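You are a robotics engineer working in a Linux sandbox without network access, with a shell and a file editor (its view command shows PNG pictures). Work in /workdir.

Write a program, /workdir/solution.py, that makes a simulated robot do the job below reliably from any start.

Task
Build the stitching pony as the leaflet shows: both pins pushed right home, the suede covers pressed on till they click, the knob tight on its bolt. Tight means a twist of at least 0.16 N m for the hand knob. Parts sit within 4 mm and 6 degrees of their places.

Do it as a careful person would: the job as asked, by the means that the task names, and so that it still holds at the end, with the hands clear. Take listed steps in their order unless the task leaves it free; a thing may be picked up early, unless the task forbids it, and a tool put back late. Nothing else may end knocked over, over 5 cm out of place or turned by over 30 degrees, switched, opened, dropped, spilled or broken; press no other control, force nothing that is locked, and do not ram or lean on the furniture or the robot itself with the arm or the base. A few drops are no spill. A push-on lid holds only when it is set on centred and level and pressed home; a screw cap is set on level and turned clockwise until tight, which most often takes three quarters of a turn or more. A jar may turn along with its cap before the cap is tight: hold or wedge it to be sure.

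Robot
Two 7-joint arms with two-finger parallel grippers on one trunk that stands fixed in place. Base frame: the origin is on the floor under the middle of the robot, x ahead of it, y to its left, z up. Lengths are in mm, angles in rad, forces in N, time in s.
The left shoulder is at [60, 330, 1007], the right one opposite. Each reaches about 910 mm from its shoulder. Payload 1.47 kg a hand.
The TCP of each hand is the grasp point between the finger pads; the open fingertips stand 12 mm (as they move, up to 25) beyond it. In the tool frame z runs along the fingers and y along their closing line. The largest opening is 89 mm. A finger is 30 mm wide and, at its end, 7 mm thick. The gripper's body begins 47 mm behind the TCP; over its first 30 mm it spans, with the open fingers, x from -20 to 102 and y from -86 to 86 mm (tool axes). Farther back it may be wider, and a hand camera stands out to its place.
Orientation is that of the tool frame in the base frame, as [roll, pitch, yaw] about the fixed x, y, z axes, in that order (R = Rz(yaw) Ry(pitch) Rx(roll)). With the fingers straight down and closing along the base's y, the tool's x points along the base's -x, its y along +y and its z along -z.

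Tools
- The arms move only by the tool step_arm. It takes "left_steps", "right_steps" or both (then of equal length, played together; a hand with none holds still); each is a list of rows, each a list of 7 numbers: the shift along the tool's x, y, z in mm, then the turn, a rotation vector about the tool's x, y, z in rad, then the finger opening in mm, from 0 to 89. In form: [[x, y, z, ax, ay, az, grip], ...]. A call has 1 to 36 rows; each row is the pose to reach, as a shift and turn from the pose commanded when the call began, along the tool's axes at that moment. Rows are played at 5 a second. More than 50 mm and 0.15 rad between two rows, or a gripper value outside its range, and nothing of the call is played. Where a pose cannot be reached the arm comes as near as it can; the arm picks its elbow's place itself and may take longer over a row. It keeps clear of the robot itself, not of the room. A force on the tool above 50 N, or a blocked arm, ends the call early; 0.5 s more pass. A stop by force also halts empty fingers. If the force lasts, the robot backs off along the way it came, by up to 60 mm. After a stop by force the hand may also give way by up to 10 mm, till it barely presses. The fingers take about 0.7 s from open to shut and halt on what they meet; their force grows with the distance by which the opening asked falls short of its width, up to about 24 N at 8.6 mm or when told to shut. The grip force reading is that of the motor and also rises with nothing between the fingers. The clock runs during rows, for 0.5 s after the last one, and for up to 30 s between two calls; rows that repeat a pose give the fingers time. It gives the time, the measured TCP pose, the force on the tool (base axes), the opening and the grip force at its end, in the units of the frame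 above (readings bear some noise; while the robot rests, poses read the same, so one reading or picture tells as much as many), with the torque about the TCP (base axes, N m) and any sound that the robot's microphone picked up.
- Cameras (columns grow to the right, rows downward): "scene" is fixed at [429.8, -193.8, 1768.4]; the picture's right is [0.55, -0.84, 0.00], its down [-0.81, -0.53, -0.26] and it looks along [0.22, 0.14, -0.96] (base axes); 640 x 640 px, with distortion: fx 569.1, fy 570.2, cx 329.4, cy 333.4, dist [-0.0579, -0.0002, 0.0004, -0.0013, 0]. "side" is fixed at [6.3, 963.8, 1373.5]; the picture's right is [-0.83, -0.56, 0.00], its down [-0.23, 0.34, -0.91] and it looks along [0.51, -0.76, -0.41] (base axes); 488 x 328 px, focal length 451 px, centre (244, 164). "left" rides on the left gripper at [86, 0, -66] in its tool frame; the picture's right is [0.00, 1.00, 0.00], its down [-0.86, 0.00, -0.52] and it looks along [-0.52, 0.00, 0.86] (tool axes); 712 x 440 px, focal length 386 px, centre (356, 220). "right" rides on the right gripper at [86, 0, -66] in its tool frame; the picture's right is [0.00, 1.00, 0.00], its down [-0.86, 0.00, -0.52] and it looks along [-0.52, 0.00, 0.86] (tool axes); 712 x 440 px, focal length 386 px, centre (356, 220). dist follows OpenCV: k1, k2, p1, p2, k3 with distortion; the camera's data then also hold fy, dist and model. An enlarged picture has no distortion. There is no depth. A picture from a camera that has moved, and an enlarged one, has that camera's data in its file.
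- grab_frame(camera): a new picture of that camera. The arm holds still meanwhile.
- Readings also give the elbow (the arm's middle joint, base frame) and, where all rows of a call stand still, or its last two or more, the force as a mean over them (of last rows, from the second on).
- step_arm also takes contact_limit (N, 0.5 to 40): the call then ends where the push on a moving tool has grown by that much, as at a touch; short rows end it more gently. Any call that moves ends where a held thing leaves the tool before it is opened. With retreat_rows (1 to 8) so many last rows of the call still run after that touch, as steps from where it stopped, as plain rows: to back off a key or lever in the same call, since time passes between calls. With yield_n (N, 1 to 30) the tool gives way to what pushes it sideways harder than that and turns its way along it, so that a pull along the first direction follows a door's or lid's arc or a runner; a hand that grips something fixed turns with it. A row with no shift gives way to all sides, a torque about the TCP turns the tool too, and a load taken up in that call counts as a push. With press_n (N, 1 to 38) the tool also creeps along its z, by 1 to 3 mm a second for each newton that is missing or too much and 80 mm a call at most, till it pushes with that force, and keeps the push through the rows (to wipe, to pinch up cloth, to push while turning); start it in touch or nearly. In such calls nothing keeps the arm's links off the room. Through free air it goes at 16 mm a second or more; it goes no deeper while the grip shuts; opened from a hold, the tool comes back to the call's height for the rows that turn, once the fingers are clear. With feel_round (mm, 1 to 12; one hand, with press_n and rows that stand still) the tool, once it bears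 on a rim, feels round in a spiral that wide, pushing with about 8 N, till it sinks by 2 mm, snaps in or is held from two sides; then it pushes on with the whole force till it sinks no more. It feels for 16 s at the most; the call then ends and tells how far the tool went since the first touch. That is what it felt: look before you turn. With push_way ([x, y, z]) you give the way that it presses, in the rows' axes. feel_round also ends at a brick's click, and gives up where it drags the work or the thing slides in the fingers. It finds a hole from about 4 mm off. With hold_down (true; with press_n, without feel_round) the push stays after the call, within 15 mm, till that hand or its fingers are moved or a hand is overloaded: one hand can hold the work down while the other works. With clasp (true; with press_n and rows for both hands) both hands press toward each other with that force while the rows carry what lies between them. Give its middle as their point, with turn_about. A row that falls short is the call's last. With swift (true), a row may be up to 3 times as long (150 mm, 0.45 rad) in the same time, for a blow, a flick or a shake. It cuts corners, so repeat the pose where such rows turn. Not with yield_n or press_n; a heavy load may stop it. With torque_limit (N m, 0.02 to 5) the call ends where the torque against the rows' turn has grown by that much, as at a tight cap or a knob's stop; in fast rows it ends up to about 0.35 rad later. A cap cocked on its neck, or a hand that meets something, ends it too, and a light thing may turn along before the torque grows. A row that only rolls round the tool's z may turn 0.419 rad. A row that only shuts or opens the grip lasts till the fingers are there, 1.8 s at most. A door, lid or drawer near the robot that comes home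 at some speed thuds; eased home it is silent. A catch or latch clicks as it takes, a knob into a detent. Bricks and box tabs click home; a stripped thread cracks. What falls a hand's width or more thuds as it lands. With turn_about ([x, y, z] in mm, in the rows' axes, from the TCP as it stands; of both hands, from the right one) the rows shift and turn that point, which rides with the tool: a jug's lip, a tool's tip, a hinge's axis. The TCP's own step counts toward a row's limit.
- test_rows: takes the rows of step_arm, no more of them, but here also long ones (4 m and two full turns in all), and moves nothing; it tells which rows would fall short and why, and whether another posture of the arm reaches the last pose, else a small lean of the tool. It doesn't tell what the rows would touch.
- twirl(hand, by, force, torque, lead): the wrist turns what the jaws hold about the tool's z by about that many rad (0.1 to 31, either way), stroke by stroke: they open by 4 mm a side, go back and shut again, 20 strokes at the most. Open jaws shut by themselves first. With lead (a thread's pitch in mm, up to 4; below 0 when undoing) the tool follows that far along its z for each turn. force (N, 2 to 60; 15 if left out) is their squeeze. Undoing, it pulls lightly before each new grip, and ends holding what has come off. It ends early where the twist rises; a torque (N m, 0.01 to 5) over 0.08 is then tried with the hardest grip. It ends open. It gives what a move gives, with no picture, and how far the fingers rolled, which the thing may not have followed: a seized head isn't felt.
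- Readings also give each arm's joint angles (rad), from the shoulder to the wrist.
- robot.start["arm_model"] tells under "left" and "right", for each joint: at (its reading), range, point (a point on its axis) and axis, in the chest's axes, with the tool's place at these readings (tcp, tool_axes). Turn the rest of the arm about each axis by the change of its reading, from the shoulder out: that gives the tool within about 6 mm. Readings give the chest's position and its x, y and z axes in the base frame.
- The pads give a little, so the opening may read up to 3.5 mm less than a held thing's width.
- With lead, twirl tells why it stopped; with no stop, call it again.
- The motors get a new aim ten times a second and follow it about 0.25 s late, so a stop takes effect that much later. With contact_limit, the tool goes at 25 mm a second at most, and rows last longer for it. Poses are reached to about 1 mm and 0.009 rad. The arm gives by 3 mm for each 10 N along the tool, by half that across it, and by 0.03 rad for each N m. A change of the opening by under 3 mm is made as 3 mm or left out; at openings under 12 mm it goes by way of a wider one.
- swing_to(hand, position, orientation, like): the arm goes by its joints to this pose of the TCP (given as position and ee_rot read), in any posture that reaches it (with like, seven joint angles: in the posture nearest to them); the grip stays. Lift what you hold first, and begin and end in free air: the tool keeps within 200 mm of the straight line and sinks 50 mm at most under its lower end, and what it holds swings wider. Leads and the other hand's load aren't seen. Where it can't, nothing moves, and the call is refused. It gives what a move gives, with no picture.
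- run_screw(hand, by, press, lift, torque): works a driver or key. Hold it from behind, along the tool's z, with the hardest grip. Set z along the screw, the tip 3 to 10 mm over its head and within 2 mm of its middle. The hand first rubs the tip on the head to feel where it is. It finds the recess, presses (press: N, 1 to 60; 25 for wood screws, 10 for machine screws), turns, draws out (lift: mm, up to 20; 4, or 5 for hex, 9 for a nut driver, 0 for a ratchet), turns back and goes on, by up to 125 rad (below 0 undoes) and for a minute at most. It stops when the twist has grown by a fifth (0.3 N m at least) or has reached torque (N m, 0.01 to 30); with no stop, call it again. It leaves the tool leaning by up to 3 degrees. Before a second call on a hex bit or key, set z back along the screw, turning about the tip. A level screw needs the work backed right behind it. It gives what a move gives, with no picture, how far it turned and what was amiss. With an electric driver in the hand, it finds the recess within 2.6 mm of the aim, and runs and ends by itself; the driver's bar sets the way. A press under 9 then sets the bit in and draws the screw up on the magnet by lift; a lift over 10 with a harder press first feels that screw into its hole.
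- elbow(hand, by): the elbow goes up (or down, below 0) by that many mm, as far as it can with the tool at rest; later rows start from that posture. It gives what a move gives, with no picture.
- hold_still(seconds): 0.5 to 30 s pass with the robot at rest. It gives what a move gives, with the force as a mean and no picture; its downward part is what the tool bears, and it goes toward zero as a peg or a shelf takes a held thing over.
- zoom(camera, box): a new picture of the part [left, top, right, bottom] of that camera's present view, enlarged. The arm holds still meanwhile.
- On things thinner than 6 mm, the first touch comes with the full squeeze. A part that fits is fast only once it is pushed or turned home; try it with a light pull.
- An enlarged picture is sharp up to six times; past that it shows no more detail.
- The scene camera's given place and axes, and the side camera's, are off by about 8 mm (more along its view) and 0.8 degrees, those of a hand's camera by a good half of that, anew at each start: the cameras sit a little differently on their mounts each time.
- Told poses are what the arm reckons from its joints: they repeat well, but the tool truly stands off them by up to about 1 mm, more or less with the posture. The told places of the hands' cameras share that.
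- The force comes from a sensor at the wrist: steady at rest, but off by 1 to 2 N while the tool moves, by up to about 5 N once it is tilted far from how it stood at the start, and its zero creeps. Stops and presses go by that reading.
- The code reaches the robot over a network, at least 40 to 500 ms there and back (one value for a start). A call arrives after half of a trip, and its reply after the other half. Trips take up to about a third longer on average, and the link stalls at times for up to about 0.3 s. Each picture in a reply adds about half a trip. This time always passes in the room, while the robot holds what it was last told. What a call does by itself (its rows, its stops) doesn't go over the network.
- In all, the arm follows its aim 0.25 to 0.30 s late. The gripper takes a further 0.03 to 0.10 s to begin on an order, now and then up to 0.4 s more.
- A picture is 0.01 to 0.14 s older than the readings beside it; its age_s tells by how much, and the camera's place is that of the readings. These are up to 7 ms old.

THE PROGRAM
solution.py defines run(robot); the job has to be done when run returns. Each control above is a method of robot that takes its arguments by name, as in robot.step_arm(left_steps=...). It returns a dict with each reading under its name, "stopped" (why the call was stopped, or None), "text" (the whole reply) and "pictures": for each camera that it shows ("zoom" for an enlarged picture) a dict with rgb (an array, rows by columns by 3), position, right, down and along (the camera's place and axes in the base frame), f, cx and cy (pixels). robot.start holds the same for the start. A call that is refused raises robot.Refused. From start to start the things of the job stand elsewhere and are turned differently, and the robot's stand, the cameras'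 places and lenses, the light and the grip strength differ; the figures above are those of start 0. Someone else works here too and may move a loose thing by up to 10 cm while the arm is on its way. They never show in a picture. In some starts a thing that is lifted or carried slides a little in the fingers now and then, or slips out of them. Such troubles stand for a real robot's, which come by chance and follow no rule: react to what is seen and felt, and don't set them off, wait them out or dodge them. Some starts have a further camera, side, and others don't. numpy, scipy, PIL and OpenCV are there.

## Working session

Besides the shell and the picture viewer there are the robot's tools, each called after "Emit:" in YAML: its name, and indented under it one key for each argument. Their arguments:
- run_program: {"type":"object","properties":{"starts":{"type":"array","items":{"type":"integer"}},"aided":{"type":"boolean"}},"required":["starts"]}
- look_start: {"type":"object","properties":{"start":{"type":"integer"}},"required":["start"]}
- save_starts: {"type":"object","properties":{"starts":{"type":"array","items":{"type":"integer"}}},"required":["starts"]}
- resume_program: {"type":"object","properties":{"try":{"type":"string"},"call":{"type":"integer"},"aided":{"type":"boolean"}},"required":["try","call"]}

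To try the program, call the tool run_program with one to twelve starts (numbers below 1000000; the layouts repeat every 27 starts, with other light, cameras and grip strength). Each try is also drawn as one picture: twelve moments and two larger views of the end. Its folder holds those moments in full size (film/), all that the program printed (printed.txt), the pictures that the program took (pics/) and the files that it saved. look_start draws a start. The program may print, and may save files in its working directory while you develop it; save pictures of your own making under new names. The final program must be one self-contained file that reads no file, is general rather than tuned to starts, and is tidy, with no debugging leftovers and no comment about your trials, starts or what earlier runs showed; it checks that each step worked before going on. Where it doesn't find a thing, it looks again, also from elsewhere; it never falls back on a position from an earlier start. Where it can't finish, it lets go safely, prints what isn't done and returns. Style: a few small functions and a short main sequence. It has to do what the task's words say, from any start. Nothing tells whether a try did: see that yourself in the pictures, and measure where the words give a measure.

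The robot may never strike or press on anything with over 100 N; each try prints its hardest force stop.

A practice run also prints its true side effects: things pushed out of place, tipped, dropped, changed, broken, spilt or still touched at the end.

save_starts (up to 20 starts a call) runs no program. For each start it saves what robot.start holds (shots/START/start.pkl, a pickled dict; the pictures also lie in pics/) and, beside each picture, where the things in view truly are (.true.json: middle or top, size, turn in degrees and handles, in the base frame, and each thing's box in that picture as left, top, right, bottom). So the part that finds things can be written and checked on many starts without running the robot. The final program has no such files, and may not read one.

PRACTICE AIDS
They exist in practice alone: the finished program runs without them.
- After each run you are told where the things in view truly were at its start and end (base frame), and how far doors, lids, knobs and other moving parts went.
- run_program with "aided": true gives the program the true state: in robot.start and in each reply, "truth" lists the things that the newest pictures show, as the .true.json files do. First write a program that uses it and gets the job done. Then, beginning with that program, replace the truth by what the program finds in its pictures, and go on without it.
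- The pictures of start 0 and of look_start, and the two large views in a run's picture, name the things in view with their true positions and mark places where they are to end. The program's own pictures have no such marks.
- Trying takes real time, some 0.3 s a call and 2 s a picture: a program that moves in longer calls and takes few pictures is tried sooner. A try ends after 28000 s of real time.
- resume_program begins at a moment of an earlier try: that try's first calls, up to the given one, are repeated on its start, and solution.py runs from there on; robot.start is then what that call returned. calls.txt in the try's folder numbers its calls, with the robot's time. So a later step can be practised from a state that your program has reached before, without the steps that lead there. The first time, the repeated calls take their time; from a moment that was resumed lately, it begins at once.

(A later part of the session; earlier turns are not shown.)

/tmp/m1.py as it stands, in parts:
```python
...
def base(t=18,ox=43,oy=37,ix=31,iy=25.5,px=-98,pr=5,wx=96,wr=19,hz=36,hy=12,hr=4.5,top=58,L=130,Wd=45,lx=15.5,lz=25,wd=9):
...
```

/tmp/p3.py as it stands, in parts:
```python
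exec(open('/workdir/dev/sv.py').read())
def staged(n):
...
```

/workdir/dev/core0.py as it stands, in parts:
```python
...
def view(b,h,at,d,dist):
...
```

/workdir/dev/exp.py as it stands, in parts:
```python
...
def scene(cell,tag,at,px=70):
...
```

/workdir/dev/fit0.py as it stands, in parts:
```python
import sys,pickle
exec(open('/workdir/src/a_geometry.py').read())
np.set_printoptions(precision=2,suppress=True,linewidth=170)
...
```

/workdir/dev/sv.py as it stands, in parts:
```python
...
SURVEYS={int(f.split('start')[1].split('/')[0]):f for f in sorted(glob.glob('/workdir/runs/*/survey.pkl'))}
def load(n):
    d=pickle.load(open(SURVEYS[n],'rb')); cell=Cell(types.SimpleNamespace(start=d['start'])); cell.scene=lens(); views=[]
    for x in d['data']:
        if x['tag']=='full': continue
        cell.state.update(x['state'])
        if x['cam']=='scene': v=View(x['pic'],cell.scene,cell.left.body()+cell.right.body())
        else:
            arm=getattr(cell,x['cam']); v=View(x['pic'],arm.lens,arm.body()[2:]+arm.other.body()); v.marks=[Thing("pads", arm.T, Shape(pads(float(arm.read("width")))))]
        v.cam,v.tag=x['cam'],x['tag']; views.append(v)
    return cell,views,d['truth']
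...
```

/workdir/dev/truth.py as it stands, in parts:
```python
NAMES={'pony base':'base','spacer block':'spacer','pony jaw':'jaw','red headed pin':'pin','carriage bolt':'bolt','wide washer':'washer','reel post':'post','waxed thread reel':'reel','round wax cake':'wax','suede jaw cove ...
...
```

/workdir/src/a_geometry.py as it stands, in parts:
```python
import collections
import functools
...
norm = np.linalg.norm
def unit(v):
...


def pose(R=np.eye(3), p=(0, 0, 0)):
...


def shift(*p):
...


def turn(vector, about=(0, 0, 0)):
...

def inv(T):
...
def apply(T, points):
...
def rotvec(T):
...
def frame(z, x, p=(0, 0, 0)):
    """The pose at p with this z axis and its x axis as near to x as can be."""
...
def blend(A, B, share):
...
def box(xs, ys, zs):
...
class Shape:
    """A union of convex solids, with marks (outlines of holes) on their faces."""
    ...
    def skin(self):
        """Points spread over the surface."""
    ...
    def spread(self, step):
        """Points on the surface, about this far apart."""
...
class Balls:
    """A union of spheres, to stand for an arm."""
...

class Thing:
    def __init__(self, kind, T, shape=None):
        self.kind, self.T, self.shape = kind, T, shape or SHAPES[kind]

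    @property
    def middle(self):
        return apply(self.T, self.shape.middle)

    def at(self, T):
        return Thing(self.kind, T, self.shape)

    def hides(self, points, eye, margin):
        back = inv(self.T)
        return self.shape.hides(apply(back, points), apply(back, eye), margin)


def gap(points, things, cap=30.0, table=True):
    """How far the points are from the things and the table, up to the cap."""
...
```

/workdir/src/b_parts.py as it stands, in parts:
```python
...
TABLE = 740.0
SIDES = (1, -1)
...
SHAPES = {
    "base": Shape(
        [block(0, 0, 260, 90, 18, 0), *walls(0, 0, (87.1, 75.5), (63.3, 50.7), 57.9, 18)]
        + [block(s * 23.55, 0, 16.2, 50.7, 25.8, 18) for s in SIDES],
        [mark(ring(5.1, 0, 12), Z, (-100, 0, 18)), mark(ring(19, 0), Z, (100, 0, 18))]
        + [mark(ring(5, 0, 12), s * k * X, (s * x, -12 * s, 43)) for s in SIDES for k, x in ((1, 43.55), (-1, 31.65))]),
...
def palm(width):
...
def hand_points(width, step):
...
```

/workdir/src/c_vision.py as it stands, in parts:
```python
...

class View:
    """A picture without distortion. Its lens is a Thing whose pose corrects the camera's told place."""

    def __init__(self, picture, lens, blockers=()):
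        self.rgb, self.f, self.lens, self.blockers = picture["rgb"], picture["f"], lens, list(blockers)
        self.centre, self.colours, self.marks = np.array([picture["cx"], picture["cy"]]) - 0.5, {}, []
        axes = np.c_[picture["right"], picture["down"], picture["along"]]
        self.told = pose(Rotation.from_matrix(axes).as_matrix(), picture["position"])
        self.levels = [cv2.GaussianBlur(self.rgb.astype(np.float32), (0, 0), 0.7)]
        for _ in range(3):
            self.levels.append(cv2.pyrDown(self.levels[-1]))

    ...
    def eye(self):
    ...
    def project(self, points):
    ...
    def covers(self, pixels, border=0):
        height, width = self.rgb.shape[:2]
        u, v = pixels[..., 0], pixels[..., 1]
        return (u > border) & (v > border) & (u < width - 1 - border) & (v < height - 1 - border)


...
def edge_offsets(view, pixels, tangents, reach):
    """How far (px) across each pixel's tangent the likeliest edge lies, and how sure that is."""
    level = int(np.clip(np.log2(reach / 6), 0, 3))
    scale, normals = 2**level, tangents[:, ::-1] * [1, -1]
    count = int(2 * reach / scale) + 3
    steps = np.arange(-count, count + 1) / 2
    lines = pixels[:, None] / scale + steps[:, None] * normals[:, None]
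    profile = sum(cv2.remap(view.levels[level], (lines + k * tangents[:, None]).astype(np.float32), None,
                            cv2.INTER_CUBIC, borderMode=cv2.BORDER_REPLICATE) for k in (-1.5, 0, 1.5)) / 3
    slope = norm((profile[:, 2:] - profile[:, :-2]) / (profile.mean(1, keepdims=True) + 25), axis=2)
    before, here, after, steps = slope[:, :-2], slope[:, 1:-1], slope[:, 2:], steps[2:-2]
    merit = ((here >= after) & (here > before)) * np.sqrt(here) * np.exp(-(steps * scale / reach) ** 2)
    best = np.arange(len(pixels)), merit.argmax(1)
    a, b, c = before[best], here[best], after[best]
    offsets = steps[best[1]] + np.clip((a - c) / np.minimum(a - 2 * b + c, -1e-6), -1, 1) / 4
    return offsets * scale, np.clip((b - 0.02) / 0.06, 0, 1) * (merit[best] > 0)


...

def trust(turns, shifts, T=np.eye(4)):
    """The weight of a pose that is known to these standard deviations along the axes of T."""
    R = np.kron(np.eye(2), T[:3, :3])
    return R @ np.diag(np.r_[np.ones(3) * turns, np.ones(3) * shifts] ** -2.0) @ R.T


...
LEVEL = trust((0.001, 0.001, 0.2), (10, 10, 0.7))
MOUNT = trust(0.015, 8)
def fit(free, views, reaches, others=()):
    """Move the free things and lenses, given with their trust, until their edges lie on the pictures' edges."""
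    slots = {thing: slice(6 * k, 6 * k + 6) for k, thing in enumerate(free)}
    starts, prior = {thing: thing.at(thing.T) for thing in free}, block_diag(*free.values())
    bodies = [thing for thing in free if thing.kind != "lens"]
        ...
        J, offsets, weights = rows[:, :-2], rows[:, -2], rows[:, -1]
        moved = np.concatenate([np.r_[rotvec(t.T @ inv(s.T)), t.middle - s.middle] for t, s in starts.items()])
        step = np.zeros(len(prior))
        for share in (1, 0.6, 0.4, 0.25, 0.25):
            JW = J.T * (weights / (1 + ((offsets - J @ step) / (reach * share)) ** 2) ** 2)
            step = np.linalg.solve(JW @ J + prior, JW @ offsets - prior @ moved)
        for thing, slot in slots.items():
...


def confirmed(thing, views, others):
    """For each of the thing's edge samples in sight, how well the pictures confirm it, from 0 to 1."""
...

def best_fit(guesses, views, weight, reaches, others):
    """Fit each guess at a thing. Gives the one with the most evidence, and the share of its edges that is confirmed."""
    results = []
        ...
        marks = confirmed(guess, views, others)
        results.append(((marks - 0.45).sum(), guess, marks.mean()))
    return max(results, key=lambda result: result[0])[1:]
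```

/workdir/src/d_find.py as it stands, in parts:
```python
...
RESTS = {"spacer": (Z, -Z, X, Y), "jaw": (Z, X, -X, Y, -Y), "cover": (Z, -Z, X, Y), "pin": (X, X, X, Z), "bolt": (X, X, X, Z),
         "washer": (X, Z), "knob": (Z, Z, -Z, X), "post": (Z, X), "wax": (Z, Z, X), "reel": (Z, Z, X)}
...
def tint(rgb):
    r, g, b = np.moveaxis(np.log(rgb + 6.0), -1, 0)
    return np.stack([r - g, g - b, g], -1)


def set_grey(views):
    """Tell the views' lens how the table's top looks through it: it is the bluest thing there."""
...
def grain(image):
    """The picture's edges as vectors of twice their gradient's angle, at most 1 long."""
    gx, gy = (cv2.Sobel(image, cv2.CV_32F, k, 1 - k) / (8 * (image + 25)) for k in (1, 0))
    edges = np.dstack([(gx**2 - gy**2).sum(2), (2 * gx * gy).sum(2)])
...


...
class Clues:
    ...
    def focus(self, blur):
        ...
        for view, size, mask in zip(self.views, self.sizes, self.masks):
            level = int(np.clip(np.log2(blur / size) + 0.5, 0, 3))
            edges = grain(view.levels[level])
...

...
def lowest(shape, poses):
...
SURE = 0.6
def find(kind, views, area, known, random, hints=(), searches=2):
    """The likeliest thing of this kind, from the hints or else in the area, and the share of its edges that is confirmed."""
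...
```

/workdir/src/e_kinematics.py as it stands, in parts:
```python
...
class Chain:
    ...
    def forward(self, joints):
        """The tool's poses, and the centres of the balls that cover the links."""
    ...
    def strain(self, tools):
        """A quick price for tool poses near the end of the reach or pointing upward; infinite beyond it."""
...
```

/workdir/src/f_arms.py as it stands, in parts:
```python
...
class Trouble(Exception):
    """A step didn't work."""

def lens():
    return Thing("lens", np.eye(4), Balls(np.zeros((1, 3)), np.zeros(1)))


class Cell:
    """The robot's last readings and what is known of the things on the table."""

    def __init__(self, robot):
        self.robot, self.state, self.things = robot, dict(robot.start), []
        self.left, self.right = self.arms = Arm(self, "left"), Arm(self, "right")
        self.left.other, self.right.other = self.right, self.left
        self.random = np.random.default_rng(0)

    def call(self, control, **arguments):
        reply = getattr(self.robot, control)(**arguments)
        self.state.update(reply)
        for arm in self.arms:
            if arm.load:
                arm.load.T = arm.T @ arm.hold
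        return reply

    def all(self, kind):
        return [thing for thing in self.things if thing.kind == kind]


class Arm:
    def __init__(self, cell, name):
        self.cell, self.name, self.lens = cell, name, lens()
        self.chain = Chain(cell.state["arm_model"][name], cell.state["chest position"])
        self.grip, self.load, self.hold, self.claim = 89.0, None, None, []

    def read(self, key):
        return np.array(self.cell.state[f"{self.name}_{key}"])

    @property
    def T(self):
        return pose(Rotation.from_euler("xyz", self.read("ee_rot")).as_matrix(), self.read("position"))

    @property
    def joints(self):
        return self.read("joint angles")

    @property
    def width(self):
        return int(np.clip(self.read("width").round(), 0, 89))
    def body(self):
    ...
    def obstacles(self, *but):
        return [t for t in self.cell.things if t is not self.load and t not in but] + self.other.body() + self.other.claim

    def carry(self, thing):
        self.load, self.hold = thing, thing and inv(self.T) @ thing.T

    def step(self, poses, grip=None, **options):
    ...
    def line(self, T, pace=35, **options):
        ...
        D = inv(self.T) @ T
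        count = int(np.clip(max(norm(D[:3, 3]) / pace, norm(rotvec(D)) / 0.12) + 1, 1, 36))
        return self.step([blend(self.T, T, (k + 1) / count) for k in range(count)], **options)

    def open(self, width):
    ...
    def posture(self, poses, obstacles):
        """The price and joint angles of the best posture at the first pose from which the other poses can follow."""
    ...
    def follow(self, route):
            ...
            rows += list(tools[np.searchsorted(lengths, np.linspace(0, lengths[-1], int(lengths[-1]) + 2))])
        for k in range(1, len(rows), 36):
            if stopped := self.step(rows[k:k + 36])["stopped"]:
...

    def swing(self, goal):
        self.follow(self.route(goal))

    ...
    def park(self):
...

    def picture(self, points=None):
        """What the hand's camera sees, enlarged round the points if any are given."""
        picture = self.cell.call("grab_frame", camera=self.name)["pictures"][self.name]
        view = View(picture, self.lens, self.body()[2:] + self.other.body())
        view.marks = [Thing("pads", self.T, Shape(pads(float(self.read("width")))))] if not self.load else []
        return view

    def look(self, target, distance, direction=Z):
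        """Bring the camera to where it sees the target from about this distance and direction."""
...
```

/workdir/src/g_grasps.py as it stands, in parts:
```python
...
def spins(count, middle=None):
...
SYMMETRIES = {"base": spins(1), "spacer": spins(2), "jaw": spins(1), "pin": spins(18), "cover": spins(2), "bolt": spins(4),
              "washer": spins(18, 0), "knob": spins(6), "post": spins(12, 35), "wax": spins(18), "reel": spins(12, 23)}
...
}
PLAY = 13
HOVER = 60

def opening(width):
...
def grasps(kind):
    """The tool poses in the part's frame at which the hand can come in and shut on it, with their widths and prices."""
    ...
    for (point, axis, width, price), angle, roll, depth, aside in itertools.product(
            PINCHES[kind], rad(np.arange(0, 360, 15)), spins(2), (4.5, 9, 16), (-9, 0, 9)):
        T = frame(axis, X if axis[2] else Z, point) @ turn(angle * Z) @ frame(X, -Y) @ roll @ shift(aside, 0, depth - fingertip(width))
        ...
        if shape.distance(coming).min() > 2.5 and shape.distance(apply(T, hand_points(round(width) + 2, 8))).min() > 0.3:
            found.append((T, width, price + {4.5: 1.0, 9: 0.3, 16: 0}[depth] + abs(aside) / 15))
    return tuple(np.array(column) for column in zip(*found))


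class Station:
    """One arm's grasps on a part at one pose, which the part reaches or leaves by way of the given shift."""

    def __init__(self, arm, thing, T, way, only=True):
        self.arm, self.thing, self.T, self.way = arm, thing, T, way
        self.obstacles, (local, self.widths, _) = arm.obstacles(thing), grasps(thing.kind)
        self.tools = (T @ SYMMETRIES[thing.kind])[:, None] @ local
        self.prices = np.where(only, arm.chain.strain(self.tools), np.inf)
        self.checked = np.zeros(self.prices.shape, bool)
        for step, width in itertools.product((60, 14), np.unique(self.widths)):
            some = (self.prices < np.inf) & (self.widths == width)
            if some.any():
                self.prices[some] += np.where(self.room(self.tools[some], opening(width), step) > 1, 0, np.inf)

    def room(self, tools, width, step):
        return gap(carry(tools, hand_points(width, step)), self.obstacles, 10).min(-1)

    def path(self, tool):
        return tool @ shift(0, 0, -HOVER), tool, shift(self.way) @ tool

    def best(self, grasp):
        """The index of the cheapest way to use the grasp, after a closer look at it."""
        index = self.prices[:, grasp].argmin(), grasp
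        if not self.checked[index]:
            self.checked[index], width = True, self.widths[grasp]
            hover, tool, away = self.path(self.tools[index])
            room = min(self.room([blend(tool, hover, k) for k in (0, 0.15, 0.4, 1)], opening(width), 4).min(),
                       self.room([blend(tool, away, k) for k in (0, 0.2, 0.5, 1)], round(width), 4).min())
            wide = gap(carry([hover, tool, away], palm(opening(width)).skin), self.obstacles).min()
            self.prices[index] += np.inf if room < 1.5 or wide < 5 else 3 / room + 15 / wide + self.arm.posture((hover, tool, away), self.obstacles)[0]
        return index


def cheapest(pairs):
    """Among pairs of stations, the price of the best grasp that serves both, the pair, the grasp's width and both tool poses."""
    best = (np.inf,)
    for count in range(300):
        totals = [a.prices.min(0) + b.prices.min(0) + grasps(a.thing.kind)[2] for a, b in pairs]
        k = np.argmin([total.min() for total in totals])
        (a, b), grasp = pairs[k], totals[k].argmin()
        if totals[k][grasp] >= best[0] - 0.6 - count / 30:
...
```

```bash
cd /workdir && python3 - <<'E'
s=open('src/a_geometry.py').read()
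s=s.replace('''class Thing:
    def __init__(self, kind, T, shape=None):
        self.kind, self.T, self.shape = kind, T, shape or SHAPES[kind]
''','''class Thing:
    """A shape at a pose. A part that is built in has its place on the base; one that went missing isn't sure."""

    def __init__(self, kind, T, shape=None):
        self.kind, self.T, self.shape = kind, T, shape or SHAPES[kind]
        self.place, self.sure = None, True
''')
open('src/a_geometry.py','w').write(s)

s=open('src/c_vision.py').read()
s=s.replace("self.rgb, self.f, self.lens, self.blockers = picture[\"rgb\"], picture[\"f\"], lens, list(blockers)","self.f, self.lens, self.blockers = picture[\"f\"], lens, list(blockers)")
s=s.replace("cv2.GaussianBlur(self.rgb.astype(np.float32), (0, 0), 0.7)","cv2.GaussianBlur(np.array(picture[\"rgb\"], np.uint8), (0, 0), 0.7)")
s=s.replace("self.rgb.shape[:2]","self.levels[0].shape[:2]")
s=s.replace('''    profile = sum(cv2.remap(view.levels[level], (lines + k * tangents[:, None]).astype(np.float32), None,
                            cv2.INTER_CUBIC, borderMode=cv2.BORDER_REPLICATE) for k in (-1.5, 0, 1.5)) / 3''','''    profile = np.mean([cv2.remap(view.levels[level], (lines + k * tangents[:, None]).astype(np.float32), None,
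                                 cv2.INTER_CUBIC, borderMode=cv2.BORDER_REPLICATE) for k in (-1.5, 0, 1.5)], axis=0)''')
s=s.replace('''def trust(turns, shifts, T=np.eye(4)):
    """The weight of a pose that is known to these standard deviations along the axes of T."""
    R = np.kron(np.eye(2), T[:3, :3])
    return R @ np.diag(np.r_[np.ones(3) * turns, np.ones(3) * shifts] ** -2.0) @ R.T
''','''def trust(turns, shifts, T=np.eye(4), lever=(0, 0, 0)):
    """The weight of a pose known to these standard deviations along the axes of T, at this lever from the thing's middle."""
    A = np.kron(np.eye(2), T[:3, :3].T)
    A[3:, :3] = T[:3, :3].T @ np.cross(np.eye(3), lever).T
    return A.T @ np.diag(np.r_[np.ones(3) * turns, np.ones(3) * shifts] ** -2.0) @ A


def moved(thing, start):
    return np.r_[rotvec(thing.T @ inv(start.T)), thing.middle - start.middle]
''')
s=s.replace('''        moved = np.concatenate([np.r_[rotvec(t.T @ inv(s.T)), t.middle - s.middle] for t, s in starts.items()])
        step = np.zeros(len(prior))''','''        pull, step = prior @ np.concatenate([moved(*pair) for pair in starts.items()]), np.zeros(len(prior))''').replace("JW @ offsets - prior @ moved","JW @ offsets - pull")
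s=s.replace('''def best_fit(guesses, views, weight, reaches, others):
    """Fit each guess at a thing. Gives the one with the most evidence, and the share of its edges that is confirmed."""''','''def best_fit(guesses, views, weight, reaches, others, expected=None):
    """Fit each guess at a thing. Gives the one with the most evidence, and the share of its edges that is confirmed."""''')
s=s.replace('''        results.append(((marks - 0.45).sum(), guess, marks.mean()))''','''        surprise = moved(guess, expected or guess)
        results.append(((marks - 0.45).sum() - surprise @ weight @ surprise, guess, marks.mean()))''')
s=s.replace('''class View:''','''def lens():
    return Thing("lens", np.eye(4), Balls(np.zeros((1, 3)), np.zeros(1)))


class View:''')
open('src/c_vision.py','w').write(s)

s=open('src/d_find.py').read()
s=s.replace("np.log(rgb + 6.0)","np.log(rgb + np.float32(6))").replace("/ (8 * (image + 25))","/ (8 * (image + np.float32(25)))")
s=s.replace("np.log2(blur / size) + 0.5, 0, 3)","np.log2(blur / size) + 0.5, 1, 3)")
open('src/d_find.py','w').write(s)

s=open('dev/sv.py').read()
s=s.replace("v.cam,v.tag=x['cam'],x['tag'];","v.cam,v.tag,v.rgb=x['cam'],x['tag'],x['pic']['rgb'];")
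open('dev/sv.py','w').write(s)

s=open('src/f_arms.py').read()
a=s.index('def lens():'); b=s.index('class Arm:')
s=s[:a]+'''class Cell:
    """The robot's last readings and what is known of the things on the table."""

    def __init__(self, robot):
        self.robot, self.state, self.things = robot, dict(robot.start), []
        self.left, self.right = self.arms = Arm(self, "left"), Arm(self, "right")
        self.left.other, self.right.other = self.right, self.left
        self.scene, self.random = View(robot.start["pictures"]["scene"], lens()), np.random.default_rng(0)

    def call(self, control, **arguments):
        try:
            reply = getattr(self.robot, control)(**arguments)
        except self.robot.Refused as refusal:
            raise Trouble(f"{control} was refused: {refusal}") from None
        self.state.update(reply)
        for arm in self.arms:
            arm.watch_load()
        return reply

    def known(self, *but):
        return [thing for thing in self.things if thing.sure and thing not in but]

    def loose(self, *kinds):
        return [thing for thing in self.things if thing.kind in kinds and thing.place is None]

    def built(self, *kinds):
        return [thing for thing in self.things if thing.kind in kinds and thing.place is not None]

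    def move(self, thing, T):
        """Note a thing's new pose; what is built on the base goes with it."""
        for rider in self.built(*RESTS) if thing.kind == "base" else ():
            rider.T = T @ inv(thing.T) @ rider.T
        thing.T = T

    def picture(self, middle, radius):
        """What the fixed camera sees round a point."""
        pixel, depth = self.scene.project(middle)
        half = radius * self.scene.f / depth
        corners = np.clip([pixel - half, pixel + half], 0, self.scene.levels[0].shape[1::-1])
        picture = self.call("zoom", camera="scene", box=corners.astype(int).ravel().tolist())["pictures"]["zoom"]
        return View(picture, self.scene.lens, self.left.body() + self.right.body())


'''+s[b:]
s=s.replace("self.grip, self.load, self.hold, self.claim = 89.0, None, None, []","self.grip, self.load, self.hold, self.span, self.claim = 89.0, None, None, None, []")
s=s.replace('''        return [t for t in self.cell.things if t is not self.load and t not in but] + self.other.body() + self.other.claim

    def carry(self, thing):
        self.load, self.hold = thing, thing and inv(self.T) @ thing.T
''','''        return self.cell.known(self.load, *but) + self.other.body() + self.other.claim

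    def carry(self, thing):
        self.load, self.hold = thing, thing and inv(self.T) @ thing.T

    def watch_load(self):
        if self.load:
            self.load.T = self.T @ self.hold
            if self.width < self.span - 6:
                lost, self.load = self.load, None
                lost.sure = False
                raise Trouble(f"the {lost.kind} slipped out of the {self.name} hand")
''')
s=s.replace('''        count = int(np.clip(max(norm(D[:3, 3]) / pace, norm(rotvec(D)) / 0.12) + 1, 1, 36))
        return self.step([blend(self.T, T, (k + 1) / count) for k in range(count)], **options)
''','''        count = int(max(norm(D[:3, 3]) / pace, norm(rotvec(D)) / 0.12)) + 1
        return self.play([blend(self.T, T, (k + 1) / count) for k in range(count)], **options)

    def play(self, poses, **options):
        """Go through the poses. Gives the reason if that was stopped."""
        for chunk in np.array_split(poses, len(poses) // 37 + 1):
            if stopped := self.step(chunk, **options)["stopped"]:
                return stopped
'''.replace('len(poses) // 37 + 1','(len(poses) + 35) // 36'))
a=s.index('        for k in range(1, len(rows), 36):'); b=s.index('    def swing(self')
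s=s[:a]+'''        if stopped := self.play(rows[1:]):
            raise Trouble(f"the {self.name} arm was stopped: {stopped}")

'''+s[b:]
s=s.replace('''    def picture(self, points=None):
        """What the hand's camera sees, enlarged round the points if any are given."""''','''    def picture(self):''')
s=s.replace("if not self.load else []","if self.span is None else []")
open('src/f_arms.py','w').write(s)

s=open('src/g_grasps.py').read()
s=s.replace("spins(2), (4.5, 9, 16), (-9, 0, 9))","spins(2), DEPTHS, (-12, -7, 0, 7, 12))").replace("{4.5: 1.0, 9: 0.3, 16: 0}[depth]","DEPTHS[depth]")
s=s.replace("PLAY = 13\n","DEPTHS = {3.8: 1.2, 9: 0.3, 16: 0}\nPLAY = 13\n")
a=s.index('class Station')
s=s[:a]+'''class Station:
    """One arm's grasps on a part at one pose, which the part reaches or leaves by way of the given shift."""

    def __init__(self, arm, thing, T, way, choice=None):
        self.arm, self.way, self.obstacles = arm, way, arm.obstacles(thing)
        local, self.widths, self.merits = choice or grasps(thing.kind)
        self.tools = (T @ SYMMETRIES[thing.kind])[:, None] @ local
        heights = (self.tools[..., 2, :3] @ palm(50).spread(40).T).min(-1) + self.tools[..., 2, 3] - TABLE
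        self.prices = np.where(heights > 0, arm.chain.strain(self.tools), np.inf)
        self.sifted, self.checked = np.zeros((2, *self.prices.shape), bool)

    def room(self, tools, width, step):
        return gap(carry(tools, hand_points(width, step)), self.obstacles, 10).min(-1)

    def totals(self, other):
        return self.prices.min(0) + other.prices.min(0) + self.merits

    def sift(self, other):
        """Of the grasps that might serve both stations, drop those where the hand clearly has no room here."""
        fresh = (self.totals(other) < np.inf) & ~self.sifted
        for step, width in itertools.product((60, 20), np.unique(self.widths)):
            some = np.flatnonzero(fresh & (self.prices < np.inf) & (self.widths == width))
            for chunk in np.array_split(some, len(some) // 500 + 1) if len(some) else ():
                self.prices.flat[chunk[self.room(self.tools.reshape(-1, 4, 4)[chunk], opening(width), step) < 1]] = np.inf
        self.sifted |= fresh

    def path(self, tool):
        return tool @ shift(0, 0, -HOVER), tool, shift(self.way) @ tool

    def best(self, grasp):
        """The price and tool pose of the cheapest way to use the grasp, after a closer look at it."""
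        index = self.prices[:, grasp].argmin(), grasp
        if not self.checked[index] and self.prices[index] < np.inf:
            self.checked[index], width = True, self.widths[grasp]
            hover, tool, away = self.path(self.tools[index])
            room = min(self.room([blend(tool, hover, k) for k in (0, 0.15, 0.4, 1)], opening(width), 4).min(),
                       self.room([blend(tool, away, k) for k in (0, 0.2, 0.5, 1)], round(width), 4).min())
            wide = gap(carry([hover, tool, away], palm(opening(width)).skin), self.obstacles).min()
            tight = room < 1.5 or wide < 5
            self.prices[index] += np.inf if tight else 3 / room + 15 / wide + self.arm.posture((hover, tool, away), self.obstacles)[0]
        return self.prices[index], self.tools[index]


Plan = collections.namedtuple("Plan", "price arm width start end")


def cheapest(pairs):
    """The plan with the best grasp that serves both stations of one of the pairs, if there is any."""
    for a, b in pairs:
        a.sift(b)
        b.sift(a)
    best = None
    for count in range(300):
        a, b = min(pairs, key=lambda pair: pair[0].totals(pair[1]).min())
        grasp = a.totals(b).argmin()
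        if a.totals(b)[grasp] >= (best.price - 0.6 - count / 30 if best else np.inf):
            break
        price, start = a.best(grasp)
        more, end = b.best(grasp) if price < np.inf else (0, None)
        if price + more + a.merits[grasp] < (best.price if best else np.inf):
            best = Plan(price + more + a.merits[grasp], a.arm, a.widths[grasp], start, end)
    return best
'''
open('src/g_grasps.py','w').write(s)
E
cat > src/h_look.py <<'E'


# ---------------------------------------------------------------- looking at the table

WORKTOP = np.array([(330, 1000), (-750, 750)])
BOARDS = ("board", "jaw board", "parts board")
PARTS = ("jaw", "jaw", "spacer", "cover", "cover", "knob", "wax", "reel", "post", "washer", "pin", "pin", "bolt")


def around(point, radius):
    return point[:2, None] + (-radius, radius)


def boards(cell):
    """The two boards, the left one first."""
    return sorted(cell.loose(*BOARDS), key=lambda board: -board.middle[1])


def table_front(cell):
    """How near to the robot the table surely reaches, and its middle between the boards."""
    return min(apply(b.T, b.shape.corners)[:, 0].min() for b in boards(cell)), np.mean([b.middle[1] for b in boards(cell)])


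def looks(arm, target, distance, directions):
    """The views from as many of the directions as the arm can reach."""
    views = []
    if arm.other.span is None:
        arm.other.park()
    for direction in directions:
        with contextlib.suppress(Trouble):
            views.append(arm.look(target, distance, np.array(direction)))
    return views


def table_views(cell):
    for arm in cell.arms:
        arm.park()
    views = [cell.picture(thing.middle + 40 * X, 260) for thing in (*boards(cell), cell.base)]
    for arm, board, s in zip(cell.arms, boards(cell), SIDES):
        views += looks(arm, board.middle + (30, -30 * s, 20), 380, ((-0.9, 0.3 * s, 1), (0, 0.7 * s, 1), Z, (-0.3, -0.8 * s, 1)))
        views += looks(arm, cell.base.middle, 300, ((0, 0.2 * s, 1), (-0.9, 0, 1)))
    return views


def nearer_arm(cell, thing):
    return cell.left if thing.middle[1] > table_front(cell)[1] / 2 else cell.right


def high_views(cell, thing):
    arm, spot = nearer_arm(cell, thing), np.r_[thing.middle[:2], TABLE]
    for each in cell.arms:
        each.park()
    return [cell.picture(spot, 260), *looks(arm, spot, 360, ((-0.7, 0, 1), (0, 0.6, 1), (0, -0.6, 1)))]


def close_views(cell, thing):
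    """Two views from different sides, one of them onto a face with holes."""
    arm = nearer_arm(cell, thing)
    home = unit((arm.chain.shoulder - thing.middle) * (1, 1, 0))
    faces = [s * thing.T[:3, :3] @ normal for _, normal in thing.shape.marks for s in SIDES]
    face = max([face for face in faces if abs(face[2]) < 0.7] or [home], key=lambda face: face @ home)
    side = np.cross(Z, face)
    distance = np.clip(2.7 * thing.shape.radius, 150, 280)
    return looks(arm, thing.middle, distance, (face + Z, 0.6 * np.sign(side @ home + 1e-6) * side - 0.2 * face + Z))


def rough_layout(cell):
    """Find the big things in the fixed camera's picture. Till the parts are known, the arms keep above them all."""
    cell.things = [Thing("clutter", np.eye(4), Shape([box(*WORKTOP, (TABLE, TABLE + 200))], step=500))]
    for arm in cell.arms:
        arm.park()
    views, found = [cell.picture(np.array([600, 0, TABLE]), 5000)], []
    set_grey(views)
    for kind in ("board", "board", "base", "leaflet"):
        found.append(find(kind, views, WORKTOP + [[200 * (kind == "leaflet")], [0]], found, cell.random, searches=1)[0])
    cell.things, cell.base = cell.things + found, found[2]
    cell.things.append(Thing("wall", shift(0, table_front(cell)[1] - 660, 0)))
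    return views


def calibrate(cell, views):
    """Correct the cameras' places by the base and the boards, and tell the boards apart."""
    lenses = {view.lens: MOUNT for view in views}
    for each in lenses:
        set_grey([view for view in views if view.lens is each])
    plain, (leaflet,) = boards(cell), cell.loose("leaflet")
    fit({**dict.fromkeys((*plain, cell.base), LEVEL), **lenses}, views, (25, 18, 12, 8, 5, 3))
    cell.base, found = find("base", views, WORKTOP, [], cell.random, [cell.base])[0], []
    for kind in ("parts board", "jaw board"):
        hints = [Thing(kind, b.T @ S) for b in plain for S in spins(4) if all(norm(b.middle - t.middle) > 100 for t in found)]
        found.append(find(kind, views[::2], WORKTOP, found, cell.random, hints)[0])
    fit({**dict.fromkeys((*found, cell.base), LEVEL), **lenses}, views, (3, 2, 1.2, 1.2))
    leaflet = find("leaflet", views, WORKTOP + [[200], [0]], found, cell.random, [leaflet], 1)[0]
    cell.things = [cell.base, *found, leaflet, *cell.loose("wall")]


def survey(cell):
    calibrate(cell, views := rough_layout(cell) + table_views(cell))
    corners = np.vstack([apply(thing.T, thing.shape.corners) for thing in (cell.base, *boards(cell))])
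    area = np.c_[corners.min(0) - 40, corners.max(0) + (140, 40, 0)][:2]
    for kind in PARTS:
        thing, share = find(kind, views[1:], area, cell.known(), cell.random)
        thing.sure = share > SURE
        cell.things.append(thing)


def locate(cell, thing):
    """Make sure where a thing is: from close by, else from higher up round its last place, else over the whole table."""
    for scope in range(not thing.sure, 4):
        others = cell.known(thing, *cell.built(*RESTS) * (thing is cell.base))
        if scope:
            thing.sure = False
            views, area = (high_views(cell, thing), around(thing.middle, 220)) if scope == 1 else (table_views(cell), WORKTOP)
            found, share = find(thing.kind, views, area, others, cell.random, searches=3)
            if share < 0.5:
                continue
            cell.move(thing, found.T)
            thing.sure = True
        found, share = find(thing.kind, close_views(cell, thing), around(thing.middle, 60), others, cell.random, [thing.at(thing.T)], 1)
        if share > SURE:
            return cell.move(thing, found.T)
    raise Trouble(f"the {thing.kind} is nowhere to be seen")
E
cat > src/i_seats.py <<'E'


# ---------------------------------------------------------------- where the parts go

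# On the base: the place, the way in, how deep that is, the part that receives it and the one to hold against the push.
FITS = {
    "spacer": (shift(0, 0, 18), -Z, 40, "base", None),
    "jaw": (shift(-23.3, 0, 26), -Z, 48, "base", None),
    "pin": (frame(X, Y, (-43.6, 12, 43)), X, 74, "base", "base"),
    "cover": (shift(-9.3, 0, 196), -Z, 20, "jaw", None),
    "bolt": (frame(X, Y, (-31.3, 0, 126)), X, 85.5, "jaw", "base"),
    "washer": (frame(X, Y, (34.1, 0, 126)), -X, 23, "bolt", "bolt"),
    "knob": (frame(X, Y, (46.5, 0, 126)), -X, 7.7, "bolt", "bolt"),
    "wax": (shift(100, 0, 6), -Z, 12, "base", None),
    "post": (shift(-100, 0, 6), -Z, 12, "base", None),
    "reel": (shift(-100, 0, 18), -Z, 58, "post", None)}
STANDOFF = 14

# Which of its own directions may point up when a part is set down for a new grasp, if not just z.
STANDS = {"spacer": (Z, -Z, X, Y), "cover": (Z, -Z, X), "pin": (X, Z), "bolt": (X, Z), "knob": (Z, -Z), "post": (Z, X)}


class Seat:
    """A place for a part, on a carrier or else on the table. The host is the part that receives it."""

    def __init__(self, cell, kind, place, carrier=None, way=-Z, depth=0, host=None, steady=None, price=0):
        self.kind, self.place, self.carrier, self.way, self.depth = kind, place, carrier, way, depth
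        self.host, self.steady, self.price = host or carrier, steady, price
        self.arms = cell.arms if not steady else [cell.left if self.axis[1] < 0 else cell.right]

    @property
    def axis(self):
        return self.carrier.T[:3, :3] @ self.way if self.carrier else self.way

    @property
    def T(self):
        T = self.carrier.T @ self.place if self.carrier else self.place
        if self.host is self.carrier:
            return T
        return shift(apply(self.host.T @ inv(self.carrier.T @ self.host.place), self.mouth(T)) - self.mouth(T)) @ T

    def mouth(self, T):
        """Where the part first meets its host on the way to this pose."""
        return T[:3, 3] + self.axis * ((SHAPES[self.kind].corners @ T[:3, :3].T @ self.axis).max() - self.depth)

    def station(self, arm, thing, choice=None):
        station = Station(arm, thing, self.T, -(self.depth + STANDOFF) * self.axis, choice)
        if self.kind == "knob" and self.steady:
            station.prices[norm(np.cross(apply(station.tools[0].transpose(1, 2, 0)[..., 0], 0 * Z), Z)) < 0] = np.inf
        return station
E
cat > src/i_seats.py <<'E'


# ---------------------------------------------------------------- where the parts go

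# On the base: the place, the way in, how deep that is, the part that receives it and the one to hold against the push.
FITS = {
    "spacer": (shift(0, 0, 18), -Z, 40, "base", None),
    "jaw": (shift(-23.3, 0, 26), -Z, 48, "base", None),
    "pin": (frame(X, Y, (-43.6, 12, 43)), X, 74, "base", "base"),
    "cover": (shift(-9.3, 0, 196), -Z, 20, "jaw", None),
    "bolt": (frame(X, Y, (-31.3, 0, 126)), X, 85.5, "jaw", "base"),
    "washer": (frame(X, Y, (34.1, 0, 126)), -X, 23, "bolt", "bolt"),
    "knob": (frame(X, Y, (46.5, 0, 126)), -X, 7.7, "bolt", "bolt"),
    "wax": (shift(100, 0, 6), -Z, 12, "base", None),
    "post": (shift(-100, 0, 6), -Z, 12, "base", None),
    "reel": (shift(-100, 0, 18), -Z, 58, "post", None)}
STANDOFF = 14

# Which of its own directions may point up when a part is set down for a new grasp, if not just z.
STANDS = {"spacer": (Z, -Z, X, Y), "cover": (Z, -Z, X), "pin": (X, Z), "bolt": (X, Z), "knob": (Z, -Z), "post": (Z, X)}


class Seat:
    """A place for a part, on a carrier or else on the table. The host is the part that receives it."""

    def __init__(self, cell, kind, place, carrier=None, way=-Z, depth=0, host=None, steady=None, price=0):
        self.kind, self.place, self.carrier, self.way, self.depth = kind, place, carrier, way, depth
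        self.host, self.steady, self.price = host or carrier, steady, price
        self.arms = cell.arms if not steady else [cell.left if self.axis[1] < 0 else cell.right]

    @property
    def axis(self):
        return self.carrier.T[:3, :3] @ self.way if self.carrier else self.way

    @property
    def T(self):
        T = self.carrier.T @ self.place if self.carrier else self.place
        if self.host is self.carrier:
            return T
        return shift(apply(self.host.T @ inv(self.carrier.T @ self.host.place), self.mouth(T)) - self.mouth(T)) @ T

    def mouth(self, T):
        """Where the part first meets its host on the way to this pose."""
        return T[:3, 3] + self.axis * ((SHAPES[self.kind].corners @ T[:3, :3].T @ self.axis).max() - self.depth)

    def station(self, arm, thing, choice=None):
        station = Station(arm, thing, self.T, -(self.depth + STANDOFF) * self.axis, choice)
        if self.kind == "knob" and self.steady:
            off_axis = norm(np.cross(station.tools[..., :3, 3] - self.T[:3, 3], self.axis), axis=-1)
            station.prices[(off_axis > 1) | (station.tools[..., :3, 2] @ self.axis < 0.999)] = np.inf
        return station


def open_seats(cell, kind):
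    """The places on the pony where a part of this kind is still missing."""
    place, way, depth, host, steady = FITS[kind]
    seats = []
    for S in spins(PARTS.count(kind)):
        if not any(np.allclose(thing.place, S @ place) for thing in cell.built(kind)):
            hosts = sorted(cell.built(host), key=lambda thing: norm((thing.place - S @ place)[:3, 3]))
            seats.append(Seat(cell, kind, S @ place, cell.base, apply(S, way), depth, hosts[0], steady and cell.built(steady)[0]))
    return seats


def base_seats(cell):
    """Free places between the boards where the base lies across the robot, with the post's end to the left."""
    (front, middle), (post,), seats = table_front(cell), cell.loose("post"), []
    near = max(front + 75, 530)
    for x, y, yaw in itertools.product(near + np.arange(-20, 130, 10), np.arange(-30, 31, 10), (0, -0.15, 0.15)):
        T = shift(x, middle + y, TABLE) @ turn((yaw - np.pi / 2) * Z)
        room = gap(apply(T, cell.base.shape.spread(6)), cell.known(cell.base), 20, False).min()
        if room > 3:
            price = abs(x - near) / 25 + abs(y) / 30 + 8 * abs(yaw) + 20 / room + max(70 - abs(x - post.middle[0]), 0) / 20
            seats.append(Seat(cell, "base", T, price=price))
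    return sorted(seats, key=lambda seat: seat.price)[:3]


def standing(shape, up):
    """The pose in which the shape rests at the origin on the side opposite to up."""
    planes, weight = ConvexHull(shape.corners).equations, shape.skin.mean(0)
    down = planes[(planes[:, :3] @ up / -(planes[:, :3] @ weight + planes[:, 3])).argmin(), :3]
    T = inv(frame(-down, X + Y + Z, shape.middle))
    return shift(0, 0, -lowest(shape, T[None])[0]) @ T


def free_spots(cell, thing):
    """Points on the table or on a board, in different regions, each with the radius of the free room round it."""
    front, middle = table_front(cell)
    origin, free = np.array([front, middle - 500]), np.pad(np.ones((240, 498), np.uint8), 1)
    for other in cell.known(thing):
        for k, hull in enumerate(other.shape.hulls):
            outline = cv2.convexHull(((apply(other.T, hull.points)[:, :2] - origin)[:, ::-1] / 2).astype(np.int32))
            cv2.drawContours(free, [outline], 0, 0, 1 if other.kind in BOARDS and k == 0 else cv2.FILLED)
    room = 2 * cv2.distanceTransform(free, cv2.DIST_L2, 5).ravel()
    points = origin + 2 * np.indices(free.shape).reshape(2, -1).T
    anchors = [(540, middle + y) for y in (-330, -180, 180, 330)] + [(660, middle + y) for y in (-130, 0, 130)]
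    for k in {(np.minimum(room, 65) - norm(points - anchor, axis=1) / 4).argmax() for anchor in anchors}:
        on_board = gap(np.r_[points[k], TABLE + 4], boards(cell), table=False) < 0
        yield np.r_[points[k], TABLE + 9 * on_board], room[k]


def stages(cell, thing):
    """Seats where a part can wait for a new grasp."""
    seats, spots = [], list(free_spots(cell, thing))
    for up in STANDS.get(thing.kind, (Z,)):
        T = standing(thing.shape, up)
        radius = norm(apply(T, thing.shape.corners)[:, :2], axis=1).max()
        tippy = apply(T, thing.shape.corners)[:, 2].max() / radius / 2
        seats += [Seat(cell, thing.kind, shift(spot) @ S @ T, price=tippy + 60 / room)
                  for spot, room in spots if room > radius + 6 for S in spins(12)]
    if thing.kind == "jaw":
        (board,) = cell.loose("jaw board")
        holders = [Seat(cell, "jaw", shift(x, 85, 9) @ S, board, depth=28) for x in (-70, 20) for S in spins(2)]
        seats += [seat for seat in holders if gap(apply(seat.T, thing.shape.skin), cell.known(thing, board), table=False).min() > 4]
    return seats


def plan_via_stage(cell, thing, starts, ends):
    """A plan that sets the part down so that a second grasp can serve one of the end stations, or at least is likelier to."""
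    options = []
    for seat in stages(cell, thing):
        offers = {arm: seat.station(arm, thing).prices.min(0) + grasps(thing.kind)[2] for arm in cell.arms}
        options.append((seat, offers, seat.price + cell.random.random()))

    def outlook(option):
        _, offers, price = option
        there, on = (min([(offers[s.arm] + s.prices.min(0)).min() for s in stations], default=0) for stations in (starts, ends))
        return price + there + min(on, 12 + sum(min(offer.min(), 5) for offer in offers.values()))

    fallback = None
    for _ in range(min(len(options), 12)):
        options.sort(key=outlook)
        seat = options.pop(0)[0]
        stations = {arm: seat.station(arm, thing) for arm in cell.arms}
        if plan := cheapest([(start, stations[start.arm]) for start in starts]):
            if not ends or cheapest([(stations[end.arm], end) for end in ends]):
                return plan, seat
            fallback = fallback or (plan, seat)
    if not fallback:
        raise Trouble(f"no hand can get at the {thing.kind}")
    return fallback


def way_out(thing, seats):
    """The shift that frees a part: back along its way in if it is part way into a seat, else upward."""
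    for seat in seats:
        offset = apply(seat.T, thing.shape.middle) - thing.middle
        if norm(np.cross(offset, seat.axis)) < 4 and -3 < offset @ seat.axis < seat.depth:
            return -(seat.depth + STANDOFF - offset @ seat.axis) * seat.axis
    return 60 * Z


def plan_move(cell, thing, seats):
    """A plan that takes the part to the first of the seats that one grasp can serve, else to a stage, and that seat."""
    starts = {arm: Station(arm, thing, thing.T, way_out(thing, seats)) for arm in cell.arms}
    ends = []
    for seat in seats:
        ends += (stations := [seat.station(arm, thing) for arm in seat.arms])
        if plan := cheapest([(starts[end.arm], end) for end in stations]):
            return plan, seat
    return plan_via_stage(cell, thing, list(starts.values()), ends)


def burden(cell, thing):
    """A loose part that lies on this one, if there is any."""
    rising = carry([shift(0, 0, z) @ thing.T for z in (6, 12, 20, 30)], thing.shape.skin)
    for other in cell.loose(*RESTS):
        if other is not thing and other.sure and gap(rising, [other], table=False).min() < min(gap(apply(thing.T, thing.shape.skin), [other], table=False).min() - 1, -2):
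            return other


def next_part(cell, kind):
    """The loose part of this kind to take next, and the open seats in the order that leaves its twin the nearer one."""
    def rank(thing):
        return not thing.sure, bool(burden(cell, thing)), thing.T[2, 2] > 0.995, -thing.T[2, 0]

    thing, *twins = sorted(cell.loose(kind), key=rank)
    sign, point = (-1, twins[0].middle) if twins and twins[0].sure else (1, thing.middle)
    return thing, sorted(open_seats(cell, kind), key=lambda seat: sign * norm(seat.T[:3, 3] - point))
E
sed -i 's/^import collections$/import collections\nimport contextlib/' src/a_geometry.py
cat > /tmp/q1.py <<'E'
import sys; a=sys.argv[1:]; __name__='x'; exec(open('/tmp/p3.py').read())
def world(n):
    st=start(n); cell=Cell(types.SimpleNamespace(start=st))
    for arm in cell.arms:
        T=arm.chain.forward(arm.chain.rest)[0]; cell.state.update({arm.name+'_joint angles':arm.chain.rest,arm.name+'_position':T[:3,3],arm.name+'_ee_rot':Rotation.from_matrix(T[:3,:3]).as_euler('xyz')})
    cell.things=[Thing(k,T) for k,T in pickle.load(open(f'/tmp/fd{n}.pkl','rb'))]; cell.base=cell.things[0]
    cell.things.append(Thing("wall", shift(0, table_front(cell)[1] - 660, 0)))
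    tr=pickle.load(open(SURVEYS[n],'rb'))['truth']
    for t in cell.loose('pin','bolt'): t.sure=min(norm(t.middle-x['centre']) for x in tr if NAMES.get(x['name'])==t.kind)<12
    return cell
def show(kind,plan,seat,t):
    ang=lambda T:f'{np.degrees(np.arccos(-T[2,2])):.0f}'
    return f"{kind}:{plan.arm.name[0]}{plan.price:.1f}/{ang(plan.start)}>{ang(plan.end)}"+('' if seat.carrier is cell.base else f'[STAGE {seat.T[:2,3].round()} up{seat.T[2,:3].round(0)}]' if kind!='base' else f'@{seat.T[:2,3].round()}')+f'({time.time()-t:.0f}s)'
for n in map(int,a):
    cell=world(n); o=[str(n)]
    try:
        t=time.time(); seats=base_seats(cell)
        for k in range(3):
            plan,seat=plan_move(cell,cell.base,seats); o.append(show('base',plan,seat,t)); cell.base.T=plan.end@inv(plan.start)@cell.base.T
            if seat in seats: break
        cell.base.place=np.eye(4)
        for kind in ('spacer','jaw','jaw','pin','pin','cover','cover','bolt','washer','knob','wax','post','reel'):
            for k in range(4):
                t=time.time(); thing,seats=next_part(cell,kind)
                if not thing.sure: o.append(kind+' unsure'); seat=seats[0]; break
                if b:=burden(cell,thing): o.append('BURDEN '+b.kind)
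                plan,seat=plan_move(cell,thing,seats); o.append(show(kind,plan,seat,t)); thing.T=plan.end@inv(plan.start)@thing.T
                if seat in seats: break
            else: o.append('FAILED'); seat=seats[0]
            thing.place=seat.place; thing.T=cell.base.T@seat.place; thing.sure=True
    except Trouble as e: o.append(f'TROUBLE {e}')
    print(' '.join(o),flush=True)
E
export OMP_NUM_THREADS=1 OPENBLAS_NUM_THREADS=1
timeout 550 python3 /tmp/q1.py 6 7 8 9 10 11 > /tmp/o1 2>&1 & timeout 550 python3 /tmp/q1.py 12 13 14 15 16 18 > /tmp/o2 2>&1; wait; cat /tmp/o1 /tmp/o2
```

```text
6 base:r1.9/15>15@[ 560. -159.](2s) spacer:r3.4/30>30(2s) jaw:r3.3/47>45(2s) jaw:l2.3/45>45(1s) pin:l7.3/11>50(1s) pin:r6.0/5>50(1s) cover:l5.4/1>90(1s) cover:l6.8/28>60(0s) bolt:l7.0/15>15(4s) TROUBLE no hand can get at the washer
7 base:r1.8/0>0@[510. -50.](1s) spacer:l3.1/15>15(1s) jaw:r3.3/28>60(1s) jaw:l2.7/30>30(1s) pin:r5.6/6>50(1s) pin:l6.8/10>23[STAGE [687. -46.] up[ 1.  0. -0.]](4s) pin:l8.0/13>50(0s) cover:l6.8/11>90(1s) cover:r4.4/21>15(1s) TROUBLE no hand can get at the bolt
8 base:l1.8/0>0@[510. -43.](1s) spacer:r2.6/0>0(1s) jaw:l6.7/70>15(0s) jaw:l2.4/45>45(1s) pin:r6.7/4>50(1s) pin unsure cover:l4.5/10>30[STAGE [657. -31.] up[1. 0. 0.]](2s) cover:r5.9/0>90(1s) cover:l4.4/14>15(1s) bolt:l6.8/16>15(1s) TROUBLE no hand can get at the washer
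9 base:r1.9/0>0@[ 520. -112.](1s) spacer:r2.7/0>0(1s) jaw:r2.4/52>60(1s) jaw:l2.4/46>45(1s) pin:l5.0/30>31(1s) pin:r6.0/6>50(1s) cover:r5.4/0>90(1s) cover:l6.0/30>60(0s) bolt:l6.8/16>15(1s) TROUBLE no hand can get at the washer
10 base:r1.8/15>15@[639. -25.](1s) spacer:r3.2/30>30(1s) jaw:r2.5/31>60(1s) jaw:l3.5/60>60(1s) pin:r6.1/1>50(1s) pin:l5.4/4>50(1s) cover:l5.5/3>90(1s) cover:l7.4/11>15[STAGE [757. 101.] up[1. 0. 0.]](1s) cover:l5.3/45>45(1s) bolt:l6.6/17>15(1s) TROUBLE no hand can get at the washer
11 base:r1.9/15>15@[511. -97.](1s) spacer:r3.0/15>15(1s) jaw:l5.2/2>90(0s) jaw:r2.8/60>60(1s) pin:l7.4/23>35[STAGE [ 650. -122.] up[ 1.  0. -0.]](3s) pin:r5.9/6>50(1s) pin:r6.0/13>9[STAGE [681. -80.] up[ 1.  0. -0.]](3s) pin:l7.6/13>50(0s) cover:l9.1/7>105(0s) cover:l6.5/16>90(1s) bolt:l6.8/16>15(1s) TROUBLE no hand can get at the washer
12 base:r1.9/0>0@[ 550. -138.](2s) spacer:r2.6/0>0(1s) jaw:r2.9/34>45(2s) jaw:l2.3/60>60(1s) pin:l6.1/21>52(2s) pin:r6.5/15>50(1s) cover:l7.1/30>30[STAGE [657. -57.] up[1. 0. 0.]](2s) cover:r5.7/0>90(1s) cover:l5.5/2>90(1s) TROUBLE no hand can get at the bolt
13 base:r1.8/0>0@[510.  -2.](1s) spacer:l3.3/30>30(1s) jaw:l3.9/2>90[STAGE [670. 270.] up[ 0. -0.  1.]](2s) jaw:l2.6/30>30(1s) jaw:l2.9/45>45(1s) pin:l5.0/31>31(1s) pin:r6.3/12>50(1s) cover:l5.5/1>90(1s) cover:l7.7/14>105(0s) bolt:l6.8/17>15(1s) TROUBLE no hand can get at the washer
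14 base:r1.8/0>0@[ 556. -113.](1s) spacer:r3.4/37>45(1s) TROUBLE no hand can get at the jaw
15 base:r1.9/0>0@[510.  14.](1s) spacer:r2.6/0>0(1s) jaw:l4.0/58>30(0s) jaw:l2.9/14>15(0s) pin:r6.5/4>50(1s) pin unsure cover:l7.4/2>0[STAGE [664.   2.] up[1. 0. 0.]](2s) cover:l6.0/0>90(1s) cover:l6.8/8>15[STAGE [632. 121.] up[1. 0. 0.]](2s) cover:l5.3/0>90(1s) bolt:l6.8/17>15(1s) TROUBLE no hand can get at the washer
16 base:l1.8/0>0@[555.  49.](1s) spacer:r3.3/30>30(1s) jaw:r2.9/45>45(1s) jaw:l2.3/45>45(1s) pin:r5.9/10>50(1s) pin:l5.8/11>50(1s) cover:l9.0/11>105(0s) cover:l3.9/1>0(1s) bolt unsure TROUBLE no hand can get at the washer
18 base:r1.9/15>15@[ 561. -150.](1s) spacer:r2.9/1>0(1s) jaw:l5.1/15>105(0s) jaw:l3.6/22>60(1s) pin:r5.9/4>50(1s) pin:l5.3/30>31(1s) cover:l5.3/31>30[STAGE [667. -34.] up[1. 0. 0.]](2s) cover:r5.6/0>90(1s) cover:l5.6/1>90(0s) bolt:l6.6/16>61(1s) TROUBLE no hand can get at the washer
```

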